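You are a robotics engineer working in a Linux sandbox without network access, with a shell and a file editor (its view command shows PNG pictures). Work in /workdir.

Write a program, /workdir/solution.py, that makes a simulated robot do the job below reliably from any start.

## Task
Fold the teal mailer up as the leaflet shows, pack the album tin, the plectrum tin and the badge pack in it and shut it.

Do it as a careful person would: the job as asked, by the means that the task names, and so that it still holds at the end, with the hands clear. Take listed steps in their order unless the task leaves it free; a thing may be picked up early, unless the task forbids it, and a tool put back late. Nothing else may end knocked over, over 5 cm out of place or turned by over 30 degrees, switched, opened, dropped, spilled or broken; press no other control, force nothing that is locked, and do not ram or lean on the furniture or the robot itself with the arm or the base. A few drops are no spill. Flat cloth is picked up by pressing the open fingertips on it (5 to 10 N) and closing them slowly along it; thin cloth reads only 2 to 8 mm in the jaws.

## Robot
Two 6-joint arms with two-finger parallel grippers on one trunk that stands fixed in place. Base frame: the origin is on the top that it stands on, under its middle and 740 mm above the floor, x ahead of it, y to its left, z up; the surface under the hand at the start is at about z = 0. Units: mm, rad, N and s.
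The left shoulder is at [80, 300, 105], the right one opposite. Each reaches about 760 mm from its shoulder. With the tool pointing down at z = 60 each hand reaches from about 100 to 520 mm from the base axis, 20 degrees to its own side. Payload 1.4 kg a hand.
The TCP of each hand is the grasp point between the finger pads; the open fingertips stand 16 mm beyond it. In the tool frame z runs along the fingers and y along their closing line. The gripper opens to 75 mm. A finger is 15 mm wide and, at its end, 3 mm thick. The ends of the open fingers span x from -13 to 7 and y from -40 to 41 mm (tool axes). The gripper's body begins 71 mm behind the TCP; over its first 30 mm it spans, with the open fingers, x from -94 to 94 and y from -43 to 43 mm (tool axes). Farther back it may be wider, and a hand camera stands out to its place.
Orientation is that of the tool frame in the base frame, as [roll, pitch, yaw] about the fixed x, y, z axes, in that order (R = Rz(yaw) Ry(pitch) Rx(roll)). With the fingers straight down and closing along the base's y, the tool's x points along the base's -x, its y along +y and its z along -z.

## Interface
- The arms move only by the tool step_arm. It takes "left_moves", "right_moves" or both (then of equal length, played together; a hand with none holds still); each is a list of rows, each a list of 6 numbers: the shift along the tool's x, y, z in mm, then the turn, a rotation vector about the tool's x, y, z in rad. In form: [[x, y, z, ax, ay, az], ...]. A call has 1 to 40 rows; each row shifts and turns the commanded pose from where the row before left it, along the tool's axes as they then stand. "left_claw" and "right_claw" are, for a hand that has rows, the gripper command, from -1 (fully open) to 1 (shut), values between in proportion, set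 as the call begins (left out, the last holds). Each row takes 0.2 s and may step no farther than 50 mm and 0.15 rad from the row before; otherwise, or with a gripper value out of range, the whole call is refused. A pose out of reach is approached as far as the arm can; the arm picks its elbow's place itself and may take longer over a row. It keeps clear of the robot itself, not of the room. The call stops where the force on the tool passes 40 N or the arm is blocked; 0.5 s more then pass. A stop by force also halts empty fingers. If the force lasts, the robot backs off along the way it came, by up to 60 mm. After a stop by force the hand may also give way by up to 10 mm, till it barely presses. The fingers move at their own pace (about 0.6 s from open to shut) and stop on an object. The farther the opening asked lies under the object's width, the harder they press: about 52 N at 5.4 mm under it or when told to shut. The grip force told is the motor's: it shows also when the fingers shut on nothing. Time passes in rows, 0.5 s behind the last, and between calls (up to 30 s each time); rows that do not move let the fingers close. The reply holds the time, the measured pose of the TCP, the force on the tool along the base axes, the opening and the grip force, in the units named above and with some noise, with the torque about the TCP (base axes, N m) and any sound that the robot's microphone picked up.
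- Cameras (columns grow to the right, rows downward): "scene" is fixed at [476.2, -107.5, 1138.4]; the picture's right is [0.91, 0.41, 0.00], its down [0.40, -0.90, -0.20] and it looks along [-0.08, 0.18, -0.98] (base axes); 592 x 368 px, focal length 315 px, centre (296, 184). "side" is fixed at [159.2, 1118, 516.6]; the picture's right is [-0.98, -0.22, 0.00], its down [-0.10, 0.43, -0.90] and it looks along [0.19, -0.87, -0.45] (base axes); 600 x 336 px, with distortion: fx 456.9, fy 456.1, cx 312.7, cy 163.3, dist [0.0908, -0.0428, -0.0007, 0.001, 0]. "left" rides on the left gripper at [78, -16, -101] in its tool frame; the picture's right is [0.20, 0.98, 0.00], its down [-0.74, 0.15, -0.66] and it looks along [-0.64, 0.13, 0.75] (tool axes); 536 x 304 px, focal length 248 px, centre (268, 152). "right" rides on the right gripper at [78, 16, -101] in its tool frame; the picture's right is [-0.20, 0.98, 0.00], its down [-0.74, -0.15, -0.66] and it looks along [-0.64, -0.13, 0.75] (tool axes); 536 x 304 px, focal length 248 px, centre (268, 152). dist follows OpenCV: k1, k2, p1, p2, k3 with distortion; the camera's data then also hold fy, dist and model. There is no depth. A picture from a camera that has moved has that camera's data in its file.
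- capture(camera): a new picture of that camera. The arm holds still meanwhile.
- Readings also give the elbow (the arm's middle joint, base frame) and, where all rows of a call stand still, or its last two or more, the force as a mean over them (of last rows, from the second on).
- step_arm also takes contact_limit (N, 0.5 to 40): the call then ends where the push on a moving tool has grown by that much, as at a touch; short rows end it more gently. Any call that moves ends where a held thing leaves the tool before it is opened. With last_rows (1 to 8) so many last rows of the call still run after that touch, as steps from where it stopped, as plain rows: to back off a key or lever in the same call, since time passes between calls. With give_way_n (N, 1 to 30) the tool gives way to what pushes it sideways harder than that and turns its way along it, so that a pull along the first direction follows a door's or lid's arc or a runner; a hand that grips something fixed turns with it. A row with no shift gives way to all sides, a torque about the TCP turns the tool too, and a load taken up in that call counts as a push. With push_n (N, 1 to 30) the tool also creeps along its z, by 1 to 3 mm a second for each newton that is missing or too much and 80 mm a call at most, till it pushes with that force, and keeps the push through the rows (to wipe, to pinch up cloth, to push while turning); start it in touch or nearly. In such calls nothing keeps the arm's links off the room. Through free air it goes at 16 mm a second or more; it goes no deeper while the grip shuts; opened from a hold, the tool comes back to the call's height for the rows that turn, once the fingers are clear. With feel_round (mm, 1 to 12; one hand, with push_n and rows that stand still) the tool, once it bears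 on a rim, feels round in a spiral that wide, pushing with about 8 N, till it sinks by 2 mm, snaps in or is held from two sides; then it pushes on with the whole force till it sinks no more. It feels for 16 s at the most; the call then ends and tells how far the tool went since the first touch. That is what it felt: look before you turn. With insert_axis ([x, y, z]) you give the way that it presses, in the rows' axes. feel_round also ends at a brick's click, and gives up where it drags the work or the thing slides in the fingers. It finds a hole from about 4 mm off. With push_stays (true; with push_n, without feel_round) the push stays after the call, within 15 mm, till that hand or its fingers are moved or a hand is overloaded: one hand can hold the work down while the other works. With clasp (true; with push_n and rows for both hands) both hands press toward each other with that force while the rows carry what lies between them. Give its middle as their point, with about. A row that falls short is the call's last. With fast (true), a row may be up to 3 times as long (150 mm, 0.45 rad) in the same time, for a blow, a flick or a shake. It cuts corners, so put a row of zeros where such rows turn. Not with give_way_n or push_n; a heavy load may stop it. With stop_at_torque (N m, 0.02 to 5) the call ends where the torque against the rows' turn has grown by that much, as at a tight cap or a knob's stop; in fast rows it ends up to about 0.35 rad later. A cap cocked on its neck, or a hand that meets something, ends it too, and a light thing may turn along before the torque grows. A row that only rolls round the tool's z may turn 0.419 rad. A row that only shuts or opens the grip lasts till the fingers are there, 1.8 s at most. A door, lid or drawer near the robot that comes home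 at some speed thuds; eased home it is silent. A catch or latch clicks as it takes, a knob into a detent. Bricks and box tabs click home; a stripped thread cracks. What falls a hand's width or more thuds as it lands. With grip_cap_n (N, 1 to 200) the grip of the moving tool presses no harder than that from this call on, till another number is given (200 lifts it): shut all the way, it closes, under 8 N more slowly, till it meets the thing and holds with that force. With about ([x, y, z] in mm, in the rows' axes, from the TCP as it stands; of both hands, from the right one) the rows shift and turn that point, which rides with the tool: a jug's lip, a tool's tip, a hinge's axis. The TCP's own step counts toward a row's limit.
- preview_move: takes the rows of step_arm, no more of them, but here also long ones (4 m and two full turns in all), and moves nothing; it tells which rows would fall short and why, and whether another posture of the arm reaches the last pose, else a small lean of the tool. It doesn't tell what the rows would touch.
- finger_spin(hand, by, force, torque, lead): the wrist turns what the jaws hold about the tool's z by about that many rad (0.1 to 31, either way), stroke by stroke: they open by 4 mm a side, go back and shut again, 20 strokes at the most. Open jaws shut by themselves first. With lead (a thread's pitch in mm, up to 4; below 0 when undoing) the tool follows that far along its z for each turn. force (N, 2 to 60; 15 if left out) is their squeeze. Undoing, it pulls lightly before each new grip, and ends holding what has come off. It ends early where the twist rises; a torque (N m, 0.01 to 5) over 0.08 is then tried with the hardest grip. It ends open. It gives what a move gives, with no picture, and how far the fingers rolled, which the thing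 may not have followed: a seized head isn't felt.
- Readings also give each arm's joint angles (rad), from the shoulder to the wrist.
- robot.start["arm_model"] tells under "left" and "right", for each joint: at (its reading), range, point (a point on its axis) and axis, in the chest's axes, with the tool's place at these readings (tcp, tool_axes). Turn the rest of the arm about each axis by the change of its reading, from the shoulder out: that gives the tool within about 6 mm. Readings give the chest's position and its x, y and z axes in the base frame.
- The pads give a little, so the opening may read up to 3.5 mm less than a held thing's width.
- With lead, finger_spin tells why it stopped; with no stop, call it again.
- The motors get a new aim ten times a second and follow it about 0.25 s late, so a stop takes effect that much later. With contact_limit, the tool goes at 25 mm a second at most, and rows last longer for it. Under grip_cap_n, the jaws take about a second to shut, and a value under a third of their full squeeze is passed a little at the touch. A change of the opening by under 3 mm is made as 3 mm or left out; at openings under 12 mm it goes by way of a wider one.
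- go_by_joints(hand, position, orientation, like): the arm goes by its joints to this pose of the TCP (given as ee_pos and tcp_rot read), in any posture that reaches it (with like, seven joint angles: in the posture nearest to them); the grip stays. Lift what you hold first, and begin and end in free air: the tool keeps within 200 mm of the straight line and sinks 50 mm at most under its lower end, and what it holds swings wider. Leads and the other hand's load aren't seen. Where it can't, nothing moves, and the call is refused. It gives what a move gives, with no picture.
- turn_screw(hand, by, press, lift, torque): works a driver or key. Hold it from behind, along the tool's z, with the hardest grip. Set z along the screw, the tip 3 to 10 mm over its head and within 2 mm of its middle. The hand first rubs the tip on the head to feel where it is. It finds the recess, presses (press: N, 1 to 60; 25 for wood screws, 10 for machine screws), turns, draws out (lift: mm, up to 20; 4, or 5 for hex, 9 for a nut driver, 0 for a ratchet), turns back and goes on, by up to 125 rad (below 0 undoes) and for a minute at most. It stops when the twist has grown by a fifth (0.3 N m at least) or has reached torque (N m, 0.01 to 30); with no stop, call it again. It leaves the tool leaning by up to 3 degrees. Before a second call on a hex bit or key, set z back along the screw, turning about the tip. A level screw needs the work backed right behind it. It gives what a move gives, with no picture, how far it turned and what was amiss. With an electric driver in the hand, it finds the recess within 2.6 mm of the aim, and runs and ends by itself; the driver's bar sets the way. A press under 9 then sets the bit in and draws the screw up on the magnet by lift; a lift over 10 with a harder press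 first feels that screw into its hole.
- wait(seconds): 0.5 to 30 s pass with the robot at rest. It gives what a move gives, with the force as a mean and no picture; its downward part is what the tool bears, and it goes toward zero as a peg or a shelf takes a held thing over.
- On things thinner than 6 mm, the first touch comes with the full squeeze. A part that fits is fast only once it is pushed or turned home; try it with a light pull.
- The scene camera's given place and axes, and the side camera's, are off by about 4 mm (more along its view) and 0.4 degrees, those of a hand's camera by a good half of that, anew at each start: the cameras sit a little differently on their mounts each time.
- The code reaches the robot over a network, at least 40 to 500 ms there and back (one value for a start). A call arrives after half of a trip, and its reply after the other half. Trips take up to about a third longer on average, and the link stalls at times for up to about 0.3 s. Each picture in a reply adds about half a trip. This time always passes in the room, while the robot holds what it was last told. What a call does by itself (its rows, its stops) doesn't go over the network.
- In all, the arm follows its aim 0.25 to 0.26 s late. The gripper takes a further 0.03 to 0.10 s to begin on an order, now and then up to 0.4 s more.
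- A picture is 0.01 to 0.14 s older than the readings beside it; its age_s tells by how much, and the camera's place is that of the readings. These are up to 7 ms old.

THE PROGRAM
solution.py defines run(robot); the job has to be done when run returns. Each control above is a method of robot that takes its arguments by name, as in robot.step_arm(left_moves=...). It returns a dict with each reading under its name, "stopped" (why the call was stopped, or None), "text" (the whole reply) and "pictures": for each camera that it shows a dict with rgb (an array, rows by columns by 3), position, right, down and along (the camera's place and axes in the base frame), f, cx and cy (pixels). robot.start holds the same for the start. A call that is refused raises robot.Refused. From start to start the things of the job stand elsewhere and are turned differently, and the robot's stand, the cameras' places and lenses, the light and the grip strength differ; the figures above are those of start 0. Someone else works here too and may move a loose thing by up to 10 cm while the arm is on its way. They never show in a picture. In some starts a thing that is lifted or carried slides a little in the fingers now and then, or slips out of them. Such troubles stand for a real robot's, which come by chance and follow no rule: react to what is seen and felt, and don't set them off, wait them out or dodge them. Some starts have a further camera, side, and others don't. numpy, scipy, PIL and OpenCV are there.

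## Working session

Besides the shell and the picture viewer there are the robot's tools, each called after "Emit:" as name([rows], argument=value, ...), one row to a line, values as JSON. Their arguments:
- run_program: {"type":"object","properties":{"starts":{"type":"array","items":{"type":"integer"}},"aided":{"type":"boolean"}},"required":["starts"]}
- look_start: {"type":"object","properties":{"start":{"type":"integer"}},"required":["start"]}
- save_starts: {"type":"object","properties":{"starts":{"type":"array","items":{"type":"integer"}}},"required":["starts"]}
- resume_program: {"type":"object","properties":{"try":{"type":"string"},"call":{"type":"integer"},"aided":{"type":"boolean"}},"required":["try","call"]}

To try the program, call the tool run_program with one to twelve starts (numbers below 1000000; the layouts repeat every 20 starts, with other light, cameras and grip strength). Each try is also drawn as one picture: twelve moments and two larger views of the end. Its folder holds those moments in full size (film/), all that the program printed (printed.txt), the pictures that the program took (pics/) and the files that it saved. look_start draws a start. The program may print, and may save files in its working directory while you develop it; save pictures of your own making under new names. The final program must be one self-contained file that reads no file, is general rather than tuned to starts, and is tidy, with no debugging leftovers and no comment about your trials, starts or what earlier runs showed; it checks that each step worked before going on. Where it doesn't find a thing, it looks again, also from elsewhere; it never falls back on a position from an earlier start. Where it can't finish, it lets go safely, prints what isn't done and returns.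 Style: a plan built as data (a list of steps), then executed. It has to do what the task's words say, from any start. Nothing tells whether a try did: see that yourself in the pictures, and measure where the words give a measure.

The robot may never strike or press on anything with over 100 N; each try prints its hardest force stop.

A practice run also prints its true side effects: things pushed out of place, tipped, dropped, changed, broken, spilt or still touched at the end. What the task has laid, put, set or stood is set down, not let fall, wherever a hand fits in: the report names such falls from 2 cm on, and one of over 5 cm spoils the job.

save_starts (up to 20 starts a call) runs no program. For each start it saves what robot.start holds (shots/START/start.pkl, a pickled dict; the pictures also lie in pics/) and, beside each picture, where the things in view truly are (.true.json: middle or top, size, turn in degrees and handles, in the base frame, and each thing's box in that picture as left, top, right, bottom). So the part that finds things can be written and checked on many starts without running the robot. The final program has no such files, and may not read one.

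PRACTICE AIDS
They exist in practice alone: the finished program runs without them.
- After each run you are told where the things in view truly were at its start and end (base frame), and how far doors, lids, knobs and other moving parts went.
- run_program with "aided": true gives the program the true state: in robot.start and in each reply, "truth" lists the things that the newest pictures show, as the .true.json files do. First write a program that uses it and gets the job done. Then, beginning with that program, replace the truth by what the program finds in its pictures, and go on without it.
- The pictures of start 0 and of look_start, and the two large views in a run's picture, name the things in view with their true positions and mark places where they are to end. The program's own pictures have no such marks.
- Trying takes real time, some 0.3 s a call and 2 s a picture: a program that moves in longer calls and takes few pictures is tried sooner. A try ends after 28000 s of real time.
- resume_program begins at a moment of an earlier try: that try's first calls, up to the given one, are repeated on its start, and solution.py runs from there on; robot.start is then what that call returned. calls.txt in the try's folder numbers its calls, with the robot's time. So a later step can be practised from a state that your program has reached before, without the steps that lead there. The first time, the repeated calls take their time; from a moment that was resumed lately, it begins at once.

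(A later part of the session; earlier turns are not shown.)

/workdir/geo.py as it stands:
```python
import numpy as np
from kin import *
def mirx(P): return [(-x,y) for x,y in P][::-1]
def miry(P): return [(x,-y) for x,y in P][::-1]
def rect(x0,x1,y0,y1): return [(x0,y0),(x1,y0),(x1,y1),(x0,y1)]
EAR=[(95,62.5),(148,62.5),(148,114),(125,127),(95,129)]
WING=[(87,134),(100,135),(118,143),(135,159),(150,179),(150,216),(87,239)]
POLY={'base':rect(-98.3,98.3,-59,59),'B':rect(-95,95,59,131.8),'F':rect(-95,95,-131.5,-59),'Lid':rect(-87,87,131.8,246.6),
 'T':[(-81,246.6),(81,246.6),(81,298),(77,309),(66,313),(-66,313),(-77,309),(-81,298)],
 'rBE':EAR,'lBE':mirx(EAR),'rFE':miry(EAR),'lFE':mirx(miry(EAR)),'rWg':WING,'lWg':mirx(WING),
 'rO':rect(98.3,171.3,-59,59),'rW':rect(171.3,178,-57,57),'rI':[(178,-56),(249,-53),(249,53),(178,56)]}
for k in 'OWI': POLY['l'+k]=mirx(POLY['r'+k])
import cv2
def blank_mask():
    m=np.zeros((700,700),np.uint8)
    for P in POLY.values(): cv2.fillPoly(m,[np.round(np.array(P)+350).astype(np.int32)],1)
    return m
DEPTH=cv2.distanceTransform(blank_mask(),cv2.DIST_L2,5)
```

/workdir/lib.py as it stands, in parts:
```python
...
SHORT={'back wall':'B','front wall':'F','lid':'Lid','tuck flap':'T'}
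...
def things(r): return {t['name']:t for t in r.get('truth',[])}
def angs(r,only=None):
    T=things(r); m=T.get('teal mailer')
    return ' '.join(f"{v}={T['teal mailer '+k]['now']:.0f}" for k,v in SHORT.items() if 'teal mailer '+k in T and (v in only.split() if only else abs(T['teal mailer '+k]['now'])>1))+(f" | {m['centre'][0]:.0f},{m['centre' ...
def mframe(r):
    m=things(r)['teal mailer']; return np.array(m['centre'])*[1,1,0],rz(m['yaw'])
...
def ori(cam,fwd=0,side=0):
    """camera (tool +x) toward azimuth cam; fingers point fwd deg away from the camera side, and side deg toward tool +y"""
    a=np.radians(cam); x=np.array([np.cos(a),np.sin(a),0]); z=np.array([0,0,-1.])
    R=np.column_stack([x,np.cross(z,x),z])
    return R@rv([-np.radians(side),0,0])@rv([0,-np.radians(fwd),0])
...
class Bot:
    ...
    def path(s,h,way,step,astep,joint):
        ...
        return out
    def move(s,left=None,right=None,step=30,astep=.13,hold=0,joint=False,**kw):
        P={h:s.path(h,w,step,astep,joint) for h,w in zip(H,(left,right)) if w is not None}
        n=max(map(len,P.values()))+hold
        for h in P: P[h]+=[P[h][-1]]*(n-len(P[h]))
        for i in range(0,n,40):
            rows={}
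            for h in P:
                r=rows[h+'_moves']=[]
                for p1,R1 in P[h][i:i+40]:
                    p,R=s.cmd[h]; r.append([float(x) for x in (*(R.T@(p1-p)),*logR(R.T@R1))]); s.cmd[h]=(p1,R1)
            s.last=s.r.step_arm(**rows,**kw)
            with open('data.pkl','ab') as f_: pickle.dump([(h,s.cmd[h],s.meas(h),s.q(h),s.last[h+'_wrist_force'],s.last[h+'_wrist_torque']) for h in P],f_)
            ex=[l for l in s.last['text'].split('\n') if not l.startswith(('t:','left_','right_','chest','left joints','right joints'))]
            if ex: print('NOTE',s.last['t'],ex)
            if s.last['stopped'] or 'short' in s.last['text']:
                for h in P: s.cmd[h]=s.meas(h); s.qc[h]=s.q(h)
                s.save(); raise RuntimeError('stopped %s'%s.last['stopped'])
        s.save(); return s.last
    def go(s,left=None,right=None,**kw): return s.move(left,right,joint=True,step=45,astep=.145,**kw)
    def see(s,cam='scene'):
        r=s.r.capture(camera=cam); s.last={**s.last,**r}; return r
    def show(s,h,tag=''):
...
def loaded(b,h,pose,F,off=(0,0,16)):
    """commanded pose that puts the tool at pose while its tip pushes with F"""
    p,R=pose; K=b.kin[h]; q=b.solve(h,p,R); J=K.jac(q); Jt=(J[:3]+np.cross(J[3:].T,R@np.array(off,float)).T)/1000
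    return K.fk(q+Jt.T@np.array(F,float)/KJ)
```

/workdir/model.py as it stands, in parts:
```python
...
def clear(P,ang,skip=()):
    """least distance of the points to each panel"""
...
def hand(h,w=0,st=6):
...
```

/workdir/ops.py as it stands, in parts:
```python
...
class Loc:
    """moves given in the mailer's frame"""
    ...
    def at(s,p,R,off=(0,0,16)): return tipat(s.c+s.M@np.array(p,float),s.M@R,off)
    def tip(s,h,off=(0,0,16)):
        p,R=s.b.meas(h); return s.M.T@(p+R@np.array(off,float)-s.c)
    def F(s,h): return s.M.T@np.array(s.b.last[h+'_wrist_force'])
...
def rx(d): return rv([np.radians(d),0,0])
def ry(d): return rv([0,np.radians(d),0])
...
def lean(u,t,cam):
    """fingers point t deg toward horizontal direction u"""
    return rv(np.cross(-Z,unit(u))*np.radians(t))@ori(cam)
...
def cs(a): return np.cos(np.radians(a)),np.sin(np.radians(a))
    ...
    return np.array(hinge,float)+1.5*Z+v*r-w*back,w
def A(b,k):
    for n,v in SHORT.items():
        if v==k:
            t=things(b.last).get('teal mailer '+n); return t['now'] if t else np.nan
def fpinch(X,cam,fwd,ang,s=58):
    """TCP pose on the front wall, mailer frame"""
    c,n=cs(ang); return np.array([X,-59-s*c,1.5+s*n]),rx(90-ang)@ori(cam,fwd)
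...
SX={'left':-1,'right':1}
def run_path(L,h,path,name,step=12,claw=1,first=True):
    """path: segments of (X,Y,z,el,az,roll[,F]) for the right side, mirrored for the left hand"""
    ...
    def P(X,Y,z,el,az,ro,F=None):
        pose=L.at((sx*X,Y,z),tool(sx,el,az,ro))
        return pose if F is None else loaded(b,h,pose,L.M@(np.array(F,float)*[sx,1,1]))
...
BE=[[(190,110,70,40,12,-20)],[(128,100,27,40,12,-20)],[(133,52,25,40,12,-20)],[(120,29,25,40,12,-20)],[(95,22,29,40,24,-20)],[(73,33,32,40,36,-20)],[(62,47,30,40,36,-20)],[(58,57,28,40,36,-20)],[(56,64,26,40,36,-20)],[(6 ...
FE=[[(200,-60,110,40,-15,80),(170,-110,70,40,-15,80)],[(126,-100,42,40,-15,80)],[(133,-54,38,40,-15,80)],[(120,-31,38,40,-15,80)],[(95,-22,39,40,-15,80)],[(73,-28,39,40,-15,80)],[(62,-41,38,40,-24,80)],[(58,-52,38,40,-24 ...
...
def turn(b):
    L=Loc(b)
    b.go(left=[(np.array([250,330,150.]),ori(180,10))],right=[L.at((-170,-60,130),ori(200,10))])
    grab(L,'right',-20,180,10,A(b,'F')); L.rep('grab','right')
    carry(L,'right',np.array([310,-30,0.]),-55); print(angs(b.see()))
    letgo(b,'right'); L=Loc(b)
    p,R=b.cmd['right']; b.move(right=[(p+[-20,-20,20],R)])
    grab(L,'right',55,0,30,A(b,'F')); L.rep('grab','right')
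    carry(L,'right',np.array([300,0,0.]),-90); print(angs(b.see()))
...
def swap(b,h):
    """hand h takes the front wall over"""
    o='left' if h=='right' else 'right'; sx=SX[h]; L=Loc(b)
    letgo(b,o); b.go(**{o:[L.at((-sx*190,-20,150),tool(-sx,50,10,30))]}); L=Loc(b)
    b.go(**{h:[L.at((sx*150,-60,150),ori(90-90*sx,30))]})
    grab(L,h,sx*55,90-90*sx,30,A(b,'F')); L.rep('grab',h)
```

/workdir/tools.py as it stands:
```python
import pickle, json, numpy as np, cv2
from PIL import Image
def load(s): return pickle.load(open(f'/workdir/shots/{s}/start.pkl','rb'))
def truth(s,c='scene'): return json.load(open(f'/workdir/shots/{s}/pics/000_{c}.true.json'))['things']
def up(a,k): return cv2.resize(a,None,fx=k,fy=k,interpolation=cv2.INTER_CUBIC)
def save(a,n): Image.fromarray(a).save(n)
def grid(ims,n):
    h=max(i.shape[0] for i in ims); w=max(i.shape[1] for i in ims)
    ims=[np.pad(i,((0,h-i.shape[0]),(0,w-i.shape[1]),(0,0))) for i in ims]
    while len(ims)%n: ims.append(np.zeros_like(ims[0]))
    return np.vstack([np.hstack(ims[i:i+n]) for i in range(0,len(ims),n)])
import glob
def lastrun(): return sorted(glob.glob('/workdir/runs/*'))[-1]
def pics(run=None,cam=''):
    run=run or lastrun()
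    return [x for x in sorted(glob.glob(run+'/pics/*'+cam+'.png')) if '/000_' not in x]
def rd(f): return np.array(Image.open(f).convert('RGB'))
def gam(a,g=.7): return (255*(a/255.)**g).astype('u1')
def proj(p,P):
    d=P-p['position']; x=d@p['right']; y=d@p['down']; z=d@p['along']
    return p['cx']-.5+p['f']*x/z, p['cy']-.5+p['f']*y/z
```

View /workdir/runs/032_start0/film.png

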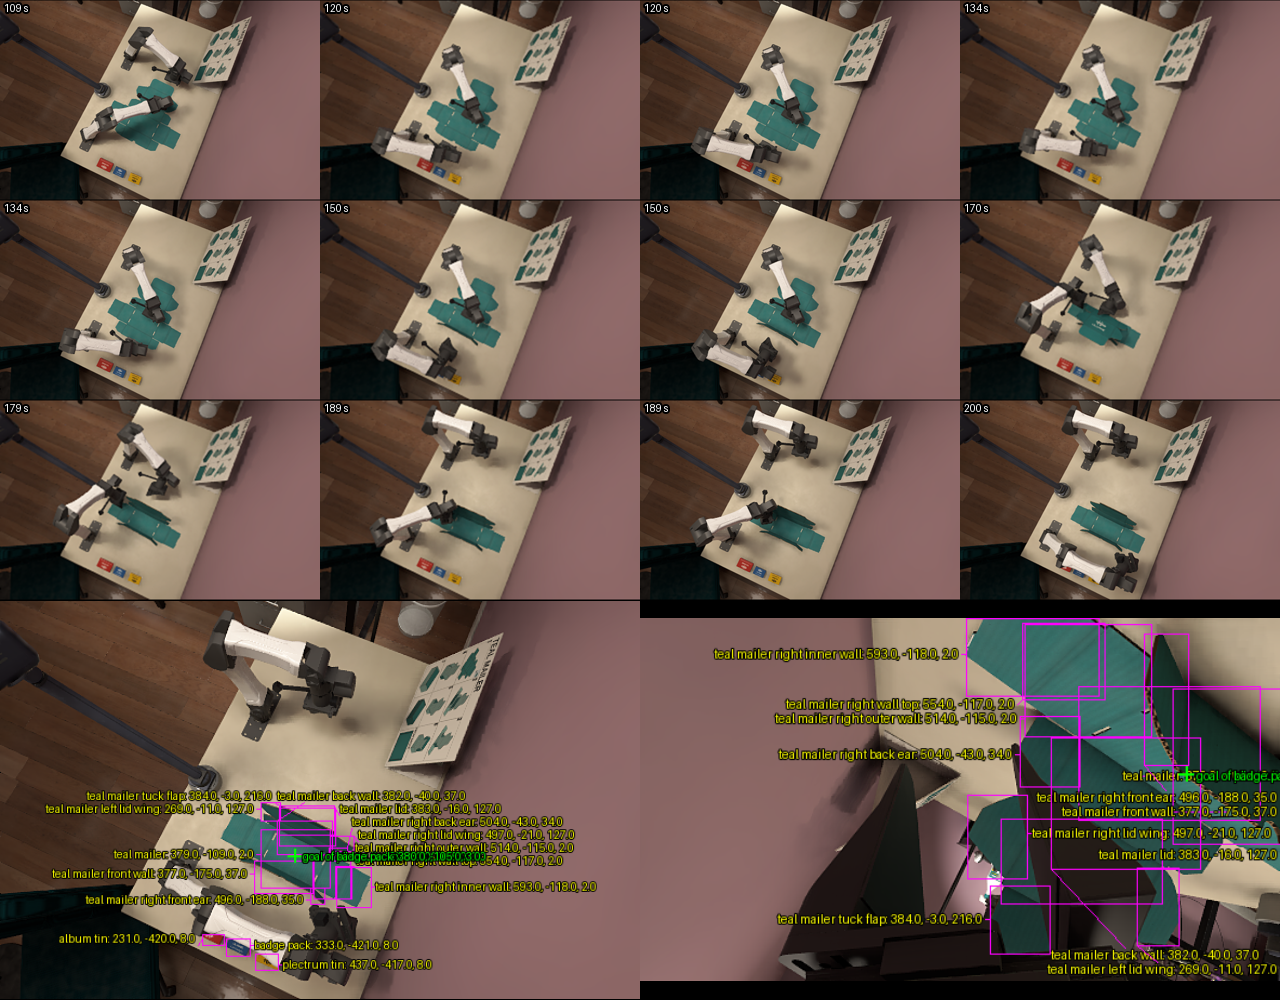

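```bash
cd /workdir; python - <<'E'
s=open('lib.py').read()
s=s.replace("""        n=max(map(len,P.values()))+hold
""","""        n=max(map(len,P.values()))+hold
        s.note(); s.check(P,kw,joint or free)
""").replace("hold=0,joint=False,**kw):","hold=0,joint=False,free=False,**kw):")
s=s.replace("""    def go(s,""","""    def note(s):
        T=things(s.last); a=s.st['ang']=dict(s.st.get('ang',{}))
        for n,v in SHORT.items():
            if 'teal mailer '+n in T: a[v]=T['teal mailer '+n]['now']
        if 'teal mailer' in T: s.st['box']=mframe(s.last)
    def check(s,P,kw,free):
        if not free or 'box' not in s.st: return
        import model; c,M=s.st['box']
        for h in P:
            w=37.5*(1-kw[h+'_claw']) if h+'_claw' in kw else s.last[h+'_gripper_width']; HP=model.hand(h,w,8); worst=(99,)
            for i,(p,R) in enumerate(P[h]):
                d=model.clear((p+HP@R.T-c)@M,s.st['ang']); k=min(d,key=d.get); worst=min(worst,(round(d[k]),k,i,len(P[h])))
            if worst[0]<12: print('  CLOSE',h,worst,'t',s.last['t'])
    def go(s,""")
s=s.replace("s.last={**s.last,**r}; return r","s.last={**s.last,**r}; s.note(); return r")
open('lib.py','w').write(s)
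s=open('ops.py').read()
a=s.index('def A(b,k):'); b=s.index('def fpinch')
s=s[:a]+"def A(b,k):\n    b.note(); return b.st['ang'].get(k,0)\n"+s[b:]
s=s.replace("b.go(left=[(np.array([250,330,150.]),ori(180,10))],right=[L.at((-170,-60,130),ori(200,10))])",
"b.go(left=[(np.array([250,330,150.]),ori(180,10))],right=[L.at((-185,-30,100),lean([1,0,0],20,-90)),L.at((-170,-110,120),ori(235,10))])")
open('ops.py','w').write(s)
E
cat > solution.py <<'E'
import sys
sys.path.insert(0,'/workdir')
from ops import *
def run(robot):
    b=Bot(robot,'032'); b.see()
    turn(b); L=Loc(b)
    run_path(L,'left',BE,'BE'); run_path(L,'left',FE,'FE'); b.see('side')
    swap(b,'left'); L=Loc(b)
    run_path(L,'right',BE,'BE'); run_path(L,'right',FE,'FE'); b.see('side')
    print(angs(b.see()))
E
```

```text
(no output)
```

Emit:
resume_program(try="032_start0", call=110, aided=true)

```text
start 0: the program ran to its end; ended at 283 s after 71 calls; force stops 0; side effects: mo box front is still touched; picture: runs/033_start0/film.png
truly, at the start (base frame, mm): teal mailer middle [213.0, 84.0, 2.0], turned -88.0 degrees; album tin middle [390.0, -226.0, 8.0], turned -145.0 degrees; teal mailer inside top [217.0, 84.0, 3.0], turned -88.0 degrees; plectrum tin middle [542.0, -287.0, 8.0], turned -101.0 degrees; badge pack middle [487.0, -135.0, 8.0], turned 1.0 degrees; teal mailer left lid wing middle [398.0, 205.0, 2.0], turned to 0.0 degrees (shut 90.0, open 0.0); teal mailer left back ear middle [302.0, 209.0, 2.0], turned to 0.0 degrees (shut 90.0, open 0.0); teal mailer left inner wall middle [205.0, 298.0, 2.0], turned to 0.0 degrees (shut 90.0, open 0.0); teal mailer left wall top middle [206.0, 259.0, 2.0], turned to 0.0 degrees (shut 90.0, open 0.0); teal mailer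 lid middle [402.0, 91.0, 2.0], turned to -0.0 degrees (shut 90.0, open 0.0); teal mailer left outer wall middle [208.0, 219.0, 2.0], turned to -0.0 degrees (shut 90.0, open 0.0); teal mailer tuck flap middle [492.0, 94.0, 2.0], turned to -0.0 degrees (shut 90.0, open 0.0); teal mailer back wall middle [308.0, 87.0, 2.0], turned to -0.0 degrees (shut 90.0, open 0.0); teal mailer right inner wall middle [220.0, -130.0, 2.0], turned to 0.0 degrees (shut 90.0, open 0.0); teal mailer right lid wing middle [406.0, -23.0, 2.0], turned to 0.0 degrees (shut 90.0, open 0.0); teal mailer right wall top middle [219.0, -91.0, 2.0], turned to 0.0 degrees (shut 90.0, open 0.0)
truly, at the end (base frame, mm): teal mailer middle [306.0, 2.0, 2.0], turned -89.0 degrees; album tin middle [231.0, -420.0, 8.0], turned -180.0 degrees; teal mailer inside top [310.0, 2.0, 3.0], turned -89.0 degrees; plectrum tin middle [437.0, -417.0, 8.0], turned -177.0 degrees; badge pack middle [333.0, -421.0, 8.0], turned 0.0 degrees; teal mailer left front ear middle [265.0, 98.0, 41.0], turned to 85.2 degrees (shut 90.0, open 0.0); teal mailer front wall middle [241.0, 1.0, 37.0], turned to 79.7 degrees (shut 90.0, open 0.0); teal mailer left outer wall middle [304.0, 137.0, 2.0], turned to 0.1 degrees (shut 90.0, open 0.0); teal mailer right wall top middle [309.0, -173.0, 2.0], turned to 0.1 degrees (shut 90.0, open 0.0); teal mailer right front ear middle [269.0, -94.0, 41.0], turned to 88.5 degrees (shut 90.0, open 0.0); teal mailer left back ear middle [356.0, 100.0, 45.0], turned to 85.0 degrees (shut 90.0, open 0.0); teal mailer right inner wall middle [310.0, -212.0, 2.0], turned to 0.0 degrees (shut 90.0, open 0.0); teal mailer right back ear middle [360.0, -96.0, 45.0], turned to 82.1 degrees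 (shut 90.0, open 0.0); teal mailer right outer wall middle [308.0, -133.0, 2.0], turned to 0.0 degrees (shut 90.0, open 0.0); teal mailer left wall top middle [303.0, 177.0, 2.0], turned to 0.9 degrees (shut 90.0, open 0.0); teal mailer right lid wing middle [423.0, -110.0, 119.0], turned to 0.3 degrees (shut 90.0, open 0.0)
truly, parts that move: teal mailer left lid wing turns from 90 (shut) to 0 (open) degrees: 0 at the start, 0 to 0.2 on the way, 0.2 at the end; teal mailer left back ear turns from 90 (shut) to 0 (open) degrees: 0 at the start, -15.2 to 167.7 on the way, 85 at the end; teal mailer left inner wall turns from 90 (shut) to 0 (open) degrees: 0 at the start, -0.1 to 0 on the way, -0 at the end; teal mailer left wall top turns from 90 (shut) to 0 (open) degrees: 0 at the start, -0.1 to 1.2 on the way, 0.9 at the end; teal mailer lid turns from 90 (shut) to 0 (open) degrees: -0 at the start, -0 to 5.2 on the way, 4 at the end; teal mailer left outer wall turns from 90 (shut) to 0 (open) degrees: -0 at the start, -0.1 to 0.1 on the way, 0.1 at the end; teal mailer tuck flap turns from 90 (shut) to 0 (open) degrees: -0 at the start, -0 to 15.3 on the way, 12.9 at the end; teal mailer back wall turns from 90 (shut) to 0 (open) degrees: -0 at the start, -0 to 144.3 on the way, 62.6 at the end
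0.5  5.6 -0.3] B=65 F=77 lBE=85 lFE=153 rBE=-5 rFE=-19 | 302,-1,2 -91 t0
FE [ 56 -60  38] tip [ 57.3 -52.2  37.4] F [0.1 4.2 0.4] B=65 F=77 lBE=85 lFE=167 rBE=-5 rFE=-19 | 302,-1,2 -91 t0
FE [170   0 110] tip [167.4  -2.6 110.7] F [-1.4 -4.1 -1.8] B=65 F=77 lBE=85 lFE=85 rFE=-19 | 302,-1,2 -91 t0
grab l [-45.9 -68.1  49.8] F[2.  0.7 3.3] B=65 F=80 lBE=85 lFE=85 rFE=-19 | 302,-1,2 -90 t0
BE [122 105  27] tip [125.2 107.1  30.8] F [1.8 0.8 1. ] B=65 F=80 lBE=85 lFE=85 rBE=-5 | 303,-1,2 -90 t0
BE [133  52  25] tip [133.2  54.8  21.6] F [ 0.7  5.  -1.4] F=80 lBE=85 lFE=85 rBE=14 rFE=-19 | 300,-3,2 -92 t0
BE [120  29  25] tip [125.4  37.8  21. ] F [ 2.6  7.  -1.3] F=80 lBE=85 lFE=85 rBE=40 rFE=-19 | 299,-4,2 -92 t0
BE [95 22 29] tip [100.  26.  25.] F [ 2.4  6.3 -1.4] B=86 F=80 lBE=85 lFE=85 rBE=92 rFE=-19 | 300,-3,2 -91 t0
BE [73 33 32] tip [75.7 34.3 26.3] F [ 0.8  3.8 -0.9] B=81 F=80 Lid=4 lBE=85 lFE=85 rBE=128 rFE=-19 | 301,-2,2 -91 t0
BE [62 47 30] tip [66.5 42.6 25.4] F [ 3.3 -5.2  2. ] B=74 F=80 Lid=4 lBE=85 lFE=85 rBE=137 rFE=-19 | 303,-1,2 -90 t0
BE [58 57 28] tip [62.1 52.  24.3] F [ 3.5 -3.6  2.5] B=65 F=80 Lid=4 lBE=85 lFE=85 rBE=149 rFE=-19 | 303,0,2 -90 t0
BE [56 64 26] tip [59.3 59.1 21.7] F [ 1.4 -4.2  2. ] B=62 F=80 Lid=4 lBE=85 lFE=85 rBE=162 rFE=-19 | 303,0,2 -90 t0
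BE [170   0 110] tip [170.6  -0.8 105.6] F [-2.4 -2.8 -1.2] F=80 lBE=85 lFE=85 rBE=82 rFE=-19 | 303,0,2 -90 t0
FE [ 122 -102   42] tip [ 120.4 -100.5   44.9] F [1.9 0.1 2.2] B=62 F=80 lBE=85 lFE=85 rBE=82 rFE=-19 | 303,0,2 -90 t0
FE [133 -54  38] tip [131.  -63.7  36.8] F [-1.3 -5.1 -0.3] B=62 F=80 lBE=85 lFE=85 rBE=82 rFE=22 | 304,1,2 -90 t0
FE [120 -31  38] tip [123.4 -43.6  37.1] F [ 0.9 -4.3 -0.4] B=62 F=80 lBE=85 lFE=85 rBE=82 rFE=47 | 306,2,2 -89 t0
FE [ 95 -22  39] tip [102.3 -31.3  33.7] F [ 3.8 -1.3 -0.3] B=62 F=80 lBE=85 lFE=85 rBE=82 rFE=84 | 306,2,2 -89 t0
FE [ 73 -28  39] tip [ 78.8 -30.4  34.5] F [ 2.4  0.5 -1. ] B=62 F=80 lBE=85 lFE=85 rBE=82 rFE=126 | 307,2,2 -89 t0
FE [ 62 -41  38] tip [ 67.5 -36.8  34.7] F [ 1.2 -4.8 -0.7] B=62 F=80 lBE=85 lFE=85 rBE=82 rFE=146 | 306,2,2 -89 t0
FE [ 58 -52  38] tip [ 59.6 -43.5  33.7] F [-0.3  5.9 -0.2] B=63 F=80 lBE=85 lFE=85 rBE=82 rFE=160 | 306,2,2 -89 t0
FE [ 56 -60  38] tip [ 57.1 -51.5  34. ] F [-0.9  6.9  1.2] B=63 F=80 lBE=85 lFE=85 rBE=82 rFE=172 | 306,2,2 -89 t0
FE [170   0 110] tip [168.5  -2.2 108.4] F [-2.  -1.8 -1.2] F=80 lBE=85 lFE=85 rBE=82 rFE=88 | 306,2,2 -89 t0
F=80 lBE=85 lFE=85 rBE=82 rFE=88 | 306,2,2 -89 t0
```

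```bash
cd /workdir; cat >> ops.py <<'E'
def tip_box(L,o,deg):
    b=L.b; p,R=b.st[o+'_grip']; sx=SX[o]; a=np.array([sx*98.,0,0]); r=ry(sx*deg)
    b.move(**{o:[L.at(a+r@(p-a),r@R,(0,0,0))]},step=6,hold=1)
def side_wall(b,h,Y=-12):
    L=Loc(b); sx=SX[h]; o='left' if h=='right' else 'right'
    def P(X,z,t,w=0,fwd=10,F=None):
        pose=L.at((sx*X,Y,z),ry(sx*t)@ori(-90,fwd),(0,sx*w/2,16))
        return pose if F is None else loaded(b,h,pose,L.M@np.array([sx*F[0],0,F[1]]),(0,sx*w/2,16))
    def rep(tag):
        w=b.last[h+'_gripper_width']; print(tag,'B',L.tip(h,(0,sx*w/2,16))*[sx,1,1],'w',w,'F',L.F(h)*[sx,1,1],angs(b.last))
    arc=lambda a,r=128:(98.3+r*cs(a)[0]+4*cs(a)[1],1.5+r*cs(a)[1]-4*cs(a)[0])
    top=lambda a,r=52:(95+(-r*cs(a)[1]+4*cs(a)[0]),74.5+r*cs(a)[0]+4*cs(a)[1])
    b.go(**{h:[P(230,120,45),P(275,45,55)],h+'_claw':1})
    b.move(**{h:[P(272,5,55)]},step=12)
    tip_box(L,o,7); rep('tipped'); b.see('side')
    b.move(**{h:[P(228,5,55)]},step=12); rep('under')
    b.move(**{h:[P(*arc(12),55)]},step=12); tip_box(L,o,0); rep('level')
    b.move(**{h:[P(*arc(a),55) for a in (22,35)]},step=12); rep(35)
    b.move(**{h:[P(*arc(35),55,75)],h+'_claw':-1},step=13); rep('open')
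    for aa in ((50,65,80),(90,),(98,)):
        b.move(**{h:[P(*arc(a),45,75) for a in aa]},step=14); rep(aa)
    b.see('side')
    for a,t in ((30,38),(50,28),(70,18),(90,8)):
        b.move(**{h:[P(*top(a),t,75,20,(-2*cs(a)[0],-2*cs(a)[1]))]},step=12); rep(('top',a))
    b.see('side')
    for X,z in ((44,55),(48,38),(56,25)):
        b.move(**{h:[P(X,z,0,75,20,(1,-3))]},step=10); rep(('down',X,z))
    b.see('side'); b.see(h)
    b.move(**{h:[P(95,25,0,0,20)],h+'_claw':1},hold=4); rep('pinch')
    b.see('side'); b.see(h)
    b.move(**{h:[P(95,25,0,0,20)],h+'_claw':0},hold=3); rep('open')
    b.move(**{h:[P(95,110,0,0,20),P(170,130,10,0,20)]},step=20); rep('away')
E
cat > solution.py <<'E'
import sys
sys.path.insert(0,'/workdir')
from ops import *
def run(robot):
    b=Bot(robot,'033'); b.see()
    side_wall(b,'right')
    b.see('side'); print(angs(b.see()))
E
tail -2 runs/033_start0/calls.txt
```

```text
180 283.1 s capture
181 283.2 s capture
```

Emit:
resume_program(try="033_start0", call=181, aided=true)

```text
start 0: the program crashed; ended at 313 s after 30 calls; force stops 0; side effects: mo box front is still touched; mo box right inner is still touched; picture: runs/034_start0/film.png
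truly, at the start (base frame, mm): teal mailer middle [213.0, 84.0, 2.0], turned -88.0 degrees; album tin middle [390.0, -226.0, 8.0], turned -145.0 degrees; teal mailer inside top [217.0, 84.0, 3.0], turned -88.0 degrees; plectrum tin middle [542.0, -287.0, 8.0], turned -101.0 degrees; badge pack middle [487.0, -135.0, 8.0], turned 1.0 degrees; teal mailer left lid wing middle [398.0, 205.0, 2.0], turned to 0.0 degrees (shut 90.0, open 0.0); teal mailer left back ear middle [302.0, 209.0, 2.0], turned to 0.0 degrees (shut 90.0, open 0.0); teal mailer left inner wall middle [205.0, 298.0, 2.0], turned to 0.0 degrees (shut 90.0, open 0.0); teal mailer left wall top middle [206.0, 259.0, 2.0], turned to 0.0 degrees (shut 90.0, open 0.0); teal mailer lid middle [402.0, 91.0, 2.0], turned to -0.0 degrees (shut 90.0, open 0.0); teal mailer left outer wall middle [208.0, 219.0, 2.0], turned to -0.0 degrees (shut 90.0, open 0.0); teal mailer tuck flap middle [492.0, 94.0, 2.0], turned to -0.0 degrees (shut 90.0, open 0.0); teal mailer back wall middle [308.0, 87.0, 2.0], turned to -0.0 degrees (shut 90.0, open 0.0); teal mailer right inner wall middle [220.0, -130.0, 2.0], turned to 0.0 degrees (shut 90.0, open 0.0); teal mailer right lid wing middle [406.0, -23.0, 2.0], turned to 0.0 degrees (shut 90.0, open 0.0); teal mailer right wall top middle [219.0, -91.0, 2.0], turned to 0.0 degrees (shut 90.0, open 0.0)
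truly, at the end (base frame, mm): teal mailer middle [308.0, -4.0, 5.0], turned -89.0 degrees; album tin middle [231.0, -420.0, 8.0], turned -180.0 degrees; teal mailer inside top [312.0, -4.0, 6.0], turned -89.0 degrees; plectrum tin middle [437.0, -417.0, 8.0], turned -177.0 degrees; badge pack middle [333.0, -421.0, 8.0], turned 0.0 degrees; teal mailer right inner wall middle [309.0, -82.0, 89.0], turned to 67.8 degrees (shut 90.0, open 0.0); teal mailer left front ear middle [266.0, 93.0, 41.0], turned to 85.1 degrees (shut 90.0, open 0.0); teal mailer right wall top middle [310.0, -119.0, 82.0], turned to 31.4 degrees (shut 90.0, open 0.0); teal mailer right front ear middle [270.0, -99.0, 48.0], turned to 88.5 degrees (shut 90.0, open 0.0); teal mailer front wall middle [242.0, -4.0, 40.0], turned to 79.3 degrees (shut 90.0, open 0.0); teal mailer right outer wall middle [310.0, -111.0, 44.0], turned to 73.9 degrees (shut 90.0, open 0.0); teal mailer right back ear middle [361.0, -100.0, 51.0], turned to 82.3 degrees (shut 90.0, open 0.0); teal mailer left outer wall middle [305.0, 131.0, 2.0], turned to 1.9 degrees (shut 90.0, open 0.0); teal mailer left back ear middle [357.0, 95.0, 45.0], turned to 84.9 degrees (shut 90.0, open 0.0); teal mailer left wall top middle [304.0, 171.0, 2.0], turned to 0.8 degrees (shut 90.0, open 0.0); teal mailer right lid wing middle [424.0, -112.0, 127.0], turned to 0.3 degrees (shut 90.0, open 0.0)
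truly, parts that move: teal mailer left lid wing turns from 90 (shut) to 0 (open) degrees: 0 at the start, 0 to 0.2 on the way, 0.1 at the end; teal mailer left back ear turns from 90 (shut) to 0 (open) degrees: 0 at the start, -4.7 to 167.7 on the way, 84.9 at the end; teal mailer left inner wall turns from 90 (shut) to 0 (open) degrees: 0 at the start, 0 to 0 on the way, -0 at the end; teal mailer left wall top turns from 90 (shut) to 0 (open) degrees: 0 at the start, 0 to 1.2 on the way, 0.8 at the end; teal mailer lid turns from 90 (shut) to 0 (open) degrees: -0 at the start, -0 to 4.1 on the way, 4 at the end; teal mailer left outer wall turns from 90 (shut) to 0 (open) degrees: -0 at the start, -0 to 6.3 on the way, 1.9 at the end; teal mailer tuck flap turns from 90 (shut) to 0 (open) degrees: -0 at the start, -0 to 12.9 on the way, 12.9 at the end; teal mailer back wall turns from 90 (shut) to 0 (open) degrees: -0 at the start, -0 to 89.8 on the way, 63.3 at the end
88 t1
(50, 65, 80) B [126.3 -14.  119.7] w 74.8 F [ 2.8  0.4 -0.7] F=79 lBE=85 lFE=85 rBE=82 rFE=88 rO=72 rW=7 rI=7 | 309,3,3 -88 t1
(90,) B [105.3 -13.4 123.1] w 74.8 F [ 1.2  1.8 -1.8] F=79 lBE=85 lFE=85 rBE=85 rFE=88 rO=82 rW=7 rI=6 | 309,3,3 -88 t1
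(98,) B [ 87.8 -11.6 125.4] w 74.8 F [ 2.8  2.4 -0.5] F=79 lBE=85 lFE=85 rBE=90 rFE=90 rO=90 rW=6 rI=6 | 309,3,3 -88 t1
('top', 30) B [ 72.7 -10.3 122.1] w 74.8 F [1.2 1.2 4. ] F=79 lBE=85 lFE=85 rBE=96 rFE=106 rO=93 rW=12 rI=11 | 309,3,3 -88 t1
('top', 50) B [ 58.3 -11.4 110.8] w 74.8 F [ 3.5 -2.9 -0.6] F=79 lBE=85 lFE=85 rBE=98 rFE=108 rO=93 rW=30 rI=14 | 309,3,3 -88 t1
('top', 70) B [ 48.3 -11.2  95.9] w 74.8 F [ 1.2 -0.8  1.3] F=79 lBE=85 lFE=85 rBE=101 rFE=107 rO=93 rW=52 rI=14 | 309,3,3 -88 t1
('top', 90) B [ 44.7 -11.2  78.1] w 74.8 F [ 3.6 -2.2  1.6] B=63 F=79 lBE=85 lFE=85 rBE=103 rFE=107 rO=93 rW=62 rI=27 | 309,3,2 -88 t1
('down', 44, 55) B [ 46.4 -11.5  61.5] w 74.8 F [ 4.8 -3.6  6.5] B=63 F=79 lBE=85 lFE=85 rBE=103 rFE=118 rO=95 rW=42 rI=66 | 309,3,2 -88 t0
('down', 48, 38) B [40.4 -8.2 53.9] w 74.8 F [ 0.   0.7 10.8] B=63 F=79 lBE=85 lFE=85 rBE=101 rFE=115 rO=94 rW=32 rI=82 | 309,3,2 -88 t0
('down', 56, 25) B [35.4 -4.5 45.2] w 75.0 F [-2.9 -0.7  9.9] B=63 F=79 lBE=85 lFE=85 rBE=100 rFE=112 rO=94 rW=24 rI=93 | 309,3,2 -88 t0
pinch B [66.3 -3.1 39.5] w 35.0 F [1.6 0.3 5.4] B=63 F=79 lBE=85 lFE=85 rBE=90 rFE=90 rO=90 rW=27 rI=117 | 310,4,2 -88 t0
open B [63.4 -1.7 40.3] w 39.3 F [-1.  -0.3  8.1] B=63 F=79 lBE=85 lFE=85 rBE=89 rFE=89 rO=89 rW=31 rI=110 | 310,4,2 -88 t0
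NOTE 313.1 ['stopped in row 5 (right hand): the held thing left the tool; the commanded pose is now the measured one']
Traceback (most recent call last):
  File "solution.py", line 6, in run
    side_wall(b,'right')
    ~~~~~~~~~^^^^^^^^^^^
  File "/workdir/ops.py", line 217, in side_wall
    b.move(**{h:[P(95,110,0,0,20),P(170,130,10,0,20)]},step=20); rep('away')
    ~~~~~~^^^^^^^^^^^^^^^^^^^^^^^^^^^^^^^^^^^^^^^^^^^^^^^^^^^^^
  File "/workdir/lib.py", line 92, in move
    s.save(); raise RuntimeError('stopped %s'%s.last['stopped'])
              ^^^^^^^^^^^^^^^^^^^^^^^^^^^^^^^^^^^^^^^^^^^^^^^^^^
RuntimeError: stopped stopped in row 5 (right hand): the held thing left the tool; the commanded pose is now the measured one
```

```bash
cd /workdir; head -8 runs/034_start0/printed.txt; cat runs/034_start0/calls.txt | tail -31 | tr '\n' ';'; python -c "
from tools import *
f=pics('runs/034_start0','side'); print(f)
a=[up(gam(rd(x))[40:200,220:460],2.5) for x in f]+[gam(rd(x))[::-1,::-1] for x in pics('runs/034_start0','right')]
save(grid(a,3),'tmp/a.png')"
```

```text
tipped B [273.4 -15.6   6.5] w 0.0 F [0.6 0.8 1.5] B=63 F=80 lBE=85 lFE=85 lO=6 | 308,3,12 -88 t6
under B [230.9 -14.6   0.5] w 0.0 F [ 3.   1.3 -0.5] B=63 F=80 lBE=85 lFE=85 lO=6 rFE=88 | 308,3,12 -88 t6
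level B [226.6 -14.3  16.1] w 0.0 F [ 1.4  0.6 -2.3] B=63 F=79 lBE=85 lFE=85 rBE=82 rFE=88 rO=8 rW=5 rI=4 | 308,2,3 -88 t1
35 B [209.1 -13.6  62.3] w 0.0 F [ 1.9  1.7 -3. ] B=63 F=79 lBE=85 lFE=85 rBE=82 rFE=88 rO=22 rW=9 rI=9 | 309,3,3 -88 t1
open B [205.8 -13.2  70.9] w 74.8 F [-0.8 -1.2  0.9] B=63 F=79 lBE=85 lFE=85 rBE=82 rFE=88 rO=29 rW=6 rI=6 | 309,2,3 -88 t1
(50, 65, 80) B [126.3 -14.  119.7] w 74.8 F [ 2.8  0.4 -0.7] F=79 lBE=85 lFE=85 rBE=82 rFE=88 rO=72 rW=7 rI=7 | 309,3,3 -88 t1
(90,) B [105.3 -13.4 123.1] w 74.8 F [ 1.2  1.8 -1.8] F=79 lBE=85 lFE=85 rBE=85 rFE=88 rO=82 rW=7 rI=6 | 309,3,3 -88 t1
(98,) B [ 87.8 -11.6 125.4] w 74.8 F [ 2.8  2.4 -0.5] F=79 lBE=85 lFE=85 rBE=90 rFE=90 rO=90 rW=6 rI=6 | 309,3,3 -88 t1
181 283.2 s capture;182 283.3 s capture;183 283.4 s capture;184 287.1 s step_arm;185 288.4 s step_arm;186 289.6 s step_arm;187 289.7 s capture;188 291.1 s step_arm;189 292.0 s step_arm;190 293.3 s step_arm;191 294.9 s step_arm;192 296.0 s step_arm;193 298.4 s step_arm;194 299.4 s step_arm;195 300.3 s step_arm;196 300.4 s capture;197 301.5 s step_arm;198 302.5 s step_arm;199 303.4 s step_arm;200 304.4 s step_arm;201 304.5 s capture;202 305.9 s step_arm;203 306.8 s step_arm;204 307.8 s step_arm;205 307.9 s capture;206 308.0 s capture;207 309.6 s step_arm;208 309.6 s capture;209 309.7 s capture;210 311.1 s step_arm;211 313.1 s step_arm;['runs/034_start0/pics/229_side.png', 'runs/034_start0/pics/239_side.png', 'runs/034_start0/pics/244_side.png', 'runs/034_start0/pics/248_side.png', 'runs/034_start0/pics/251_side.png']
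```

View /workdir/tmp/a.png

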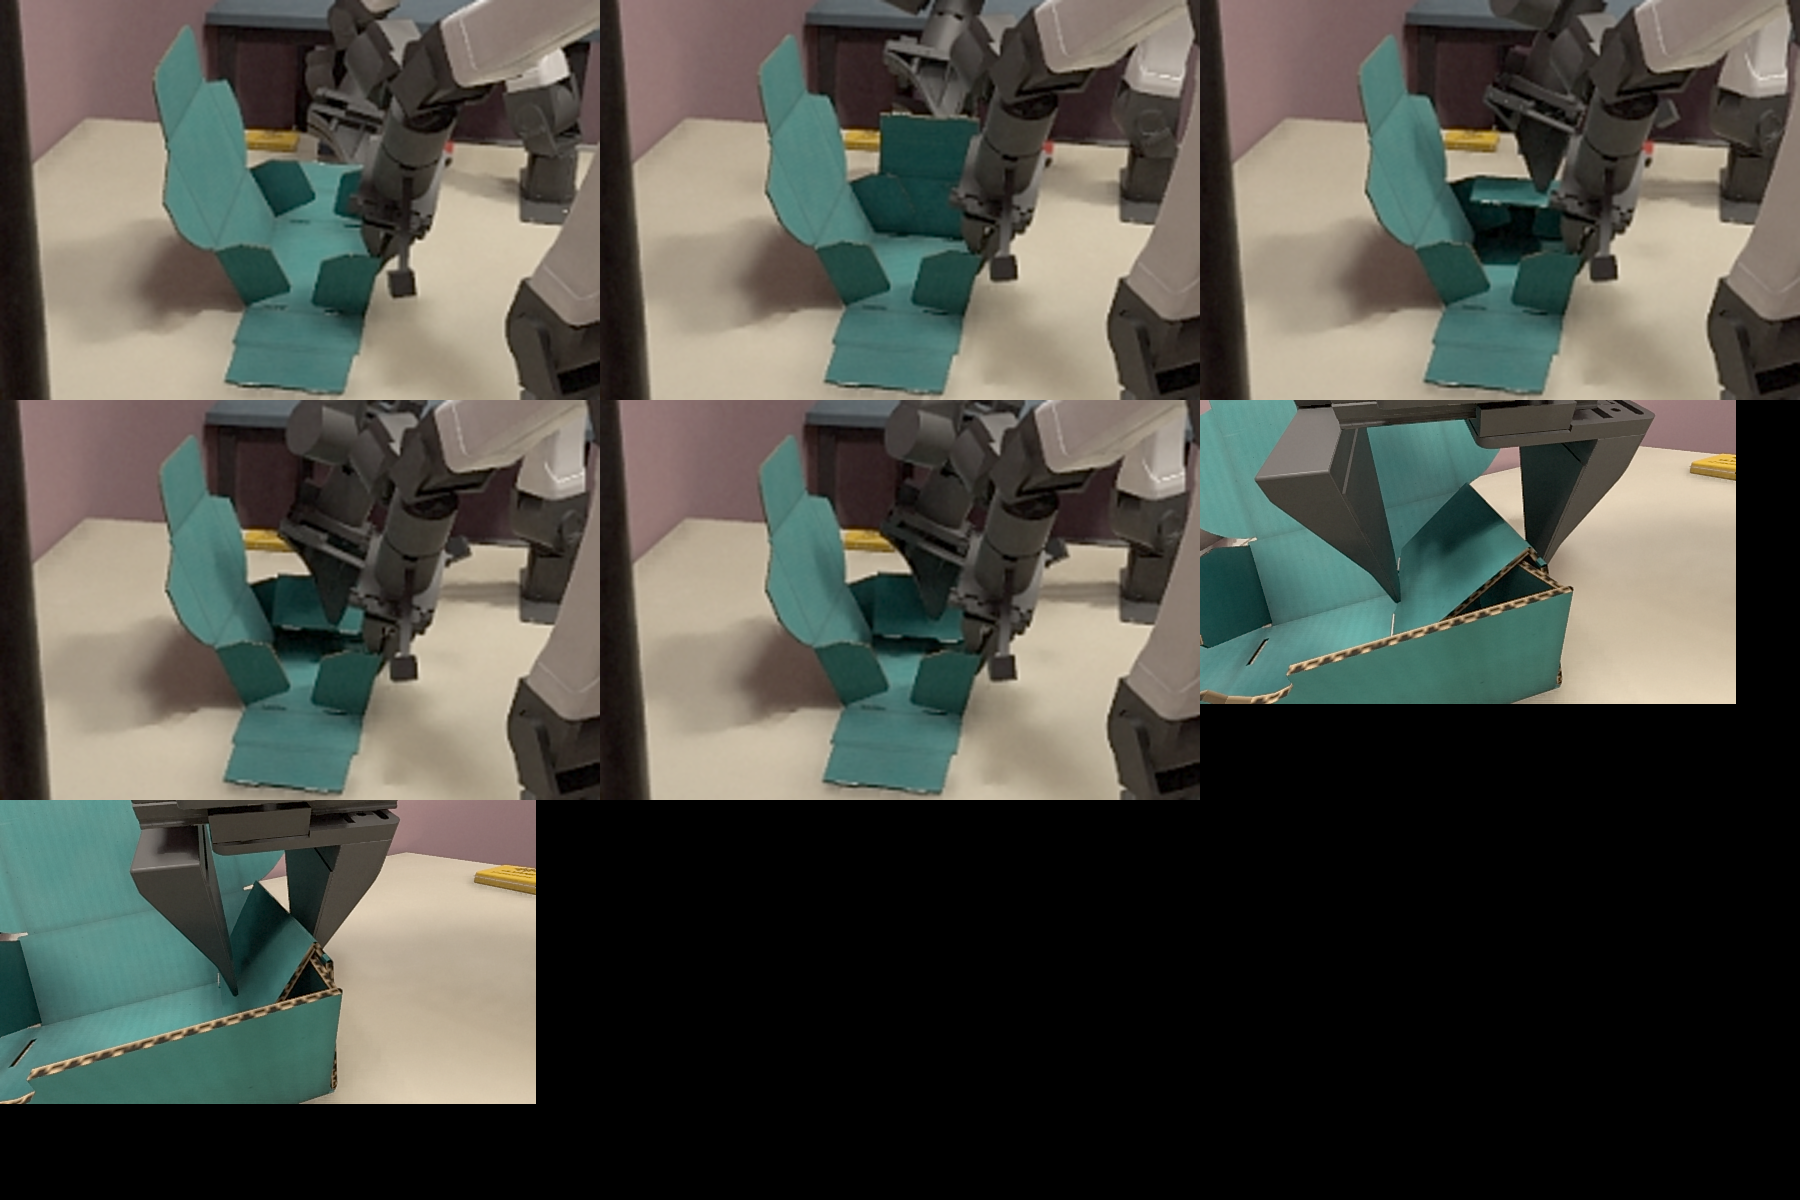

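```bash
cd /workdir
python - <<'E'
s=open('ops.py').read()
s+='''
def set_front(L,o,ang):
    b=L.b; p,R=b.st[o+'_grip']; a=np.array([0,-59,1.5]); r=rx(b.st[o+'_ang']-ang)
    b.st[o+'_grip']=(a+r@(p-a),r@R); b.st[o+'_ang']=ang; b.move(**{o:[L.at(*b.st[o+'_grip'],(0,0,0))]},step=6,hold=1)
NUDGE=[[(200,60,140,35,10,0),(200,170,125,35,30,0)],[(130,170,125,35,30,0)],[(128,100,140,35,20,0),(128,62,142,35,10,0)],[(128,110,140,35,10,0),(200,110,140,35,10,0),(220,20,140,35,10,0)]]
'''
s=s.replace("b.move(**{h:[P(95,25,0,0,20)],h+'_claw':0},hold=3); rep('open')","b.move(**{h:[P(95,25,0,0,20)],h+'_claw':-1},hold=3); rep('open')")
s=s.replace("b.move(**{h:[P(*arc(a),45,75) for a in aa]},step=14); rep(aa)\n    b.see('side')","b.move(**{h:[P(*arc(a),45,75) for a in aa]},step=14); rep(aa)")
s=s.replace("tip_box(L,o,7); rep('tipped'); b.see('side')","tip_box(L,o,7)")
s=s.replace("step=12); rep('under')","step=12)").replace("; rep('level')","").replace("step=13); rep('open')","step=13)").replace("; rep(35)","")
s=s.replace("for aa in ((50,65,80),(90,),(98,)):","for aa in ((50,65,80,90,98),):")
s=s.replace("rep(('top',a))\n    b.see('side')","rep(('top',a))\n    b.see(h)").replace("b.see('side'); b.see(h)","b.see(h)")
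open('ops.py','w').write(s)
E
cat > solution.py <<'E'
import sys
sys.path.insert(0,'/workdir')
from ops import *
def run(robot):
    b=Bot(robot,'033'); L=Loc(b)
    set_front(L,'left',92); print(angs(b.see()))
    run_path(L,'right',NUDGE,'nudge'); print(angs(b.see()))
    side_wall(b,'right')
    b.see('side'); print(angs(b.see()))
E
```

```text
(no output)
```

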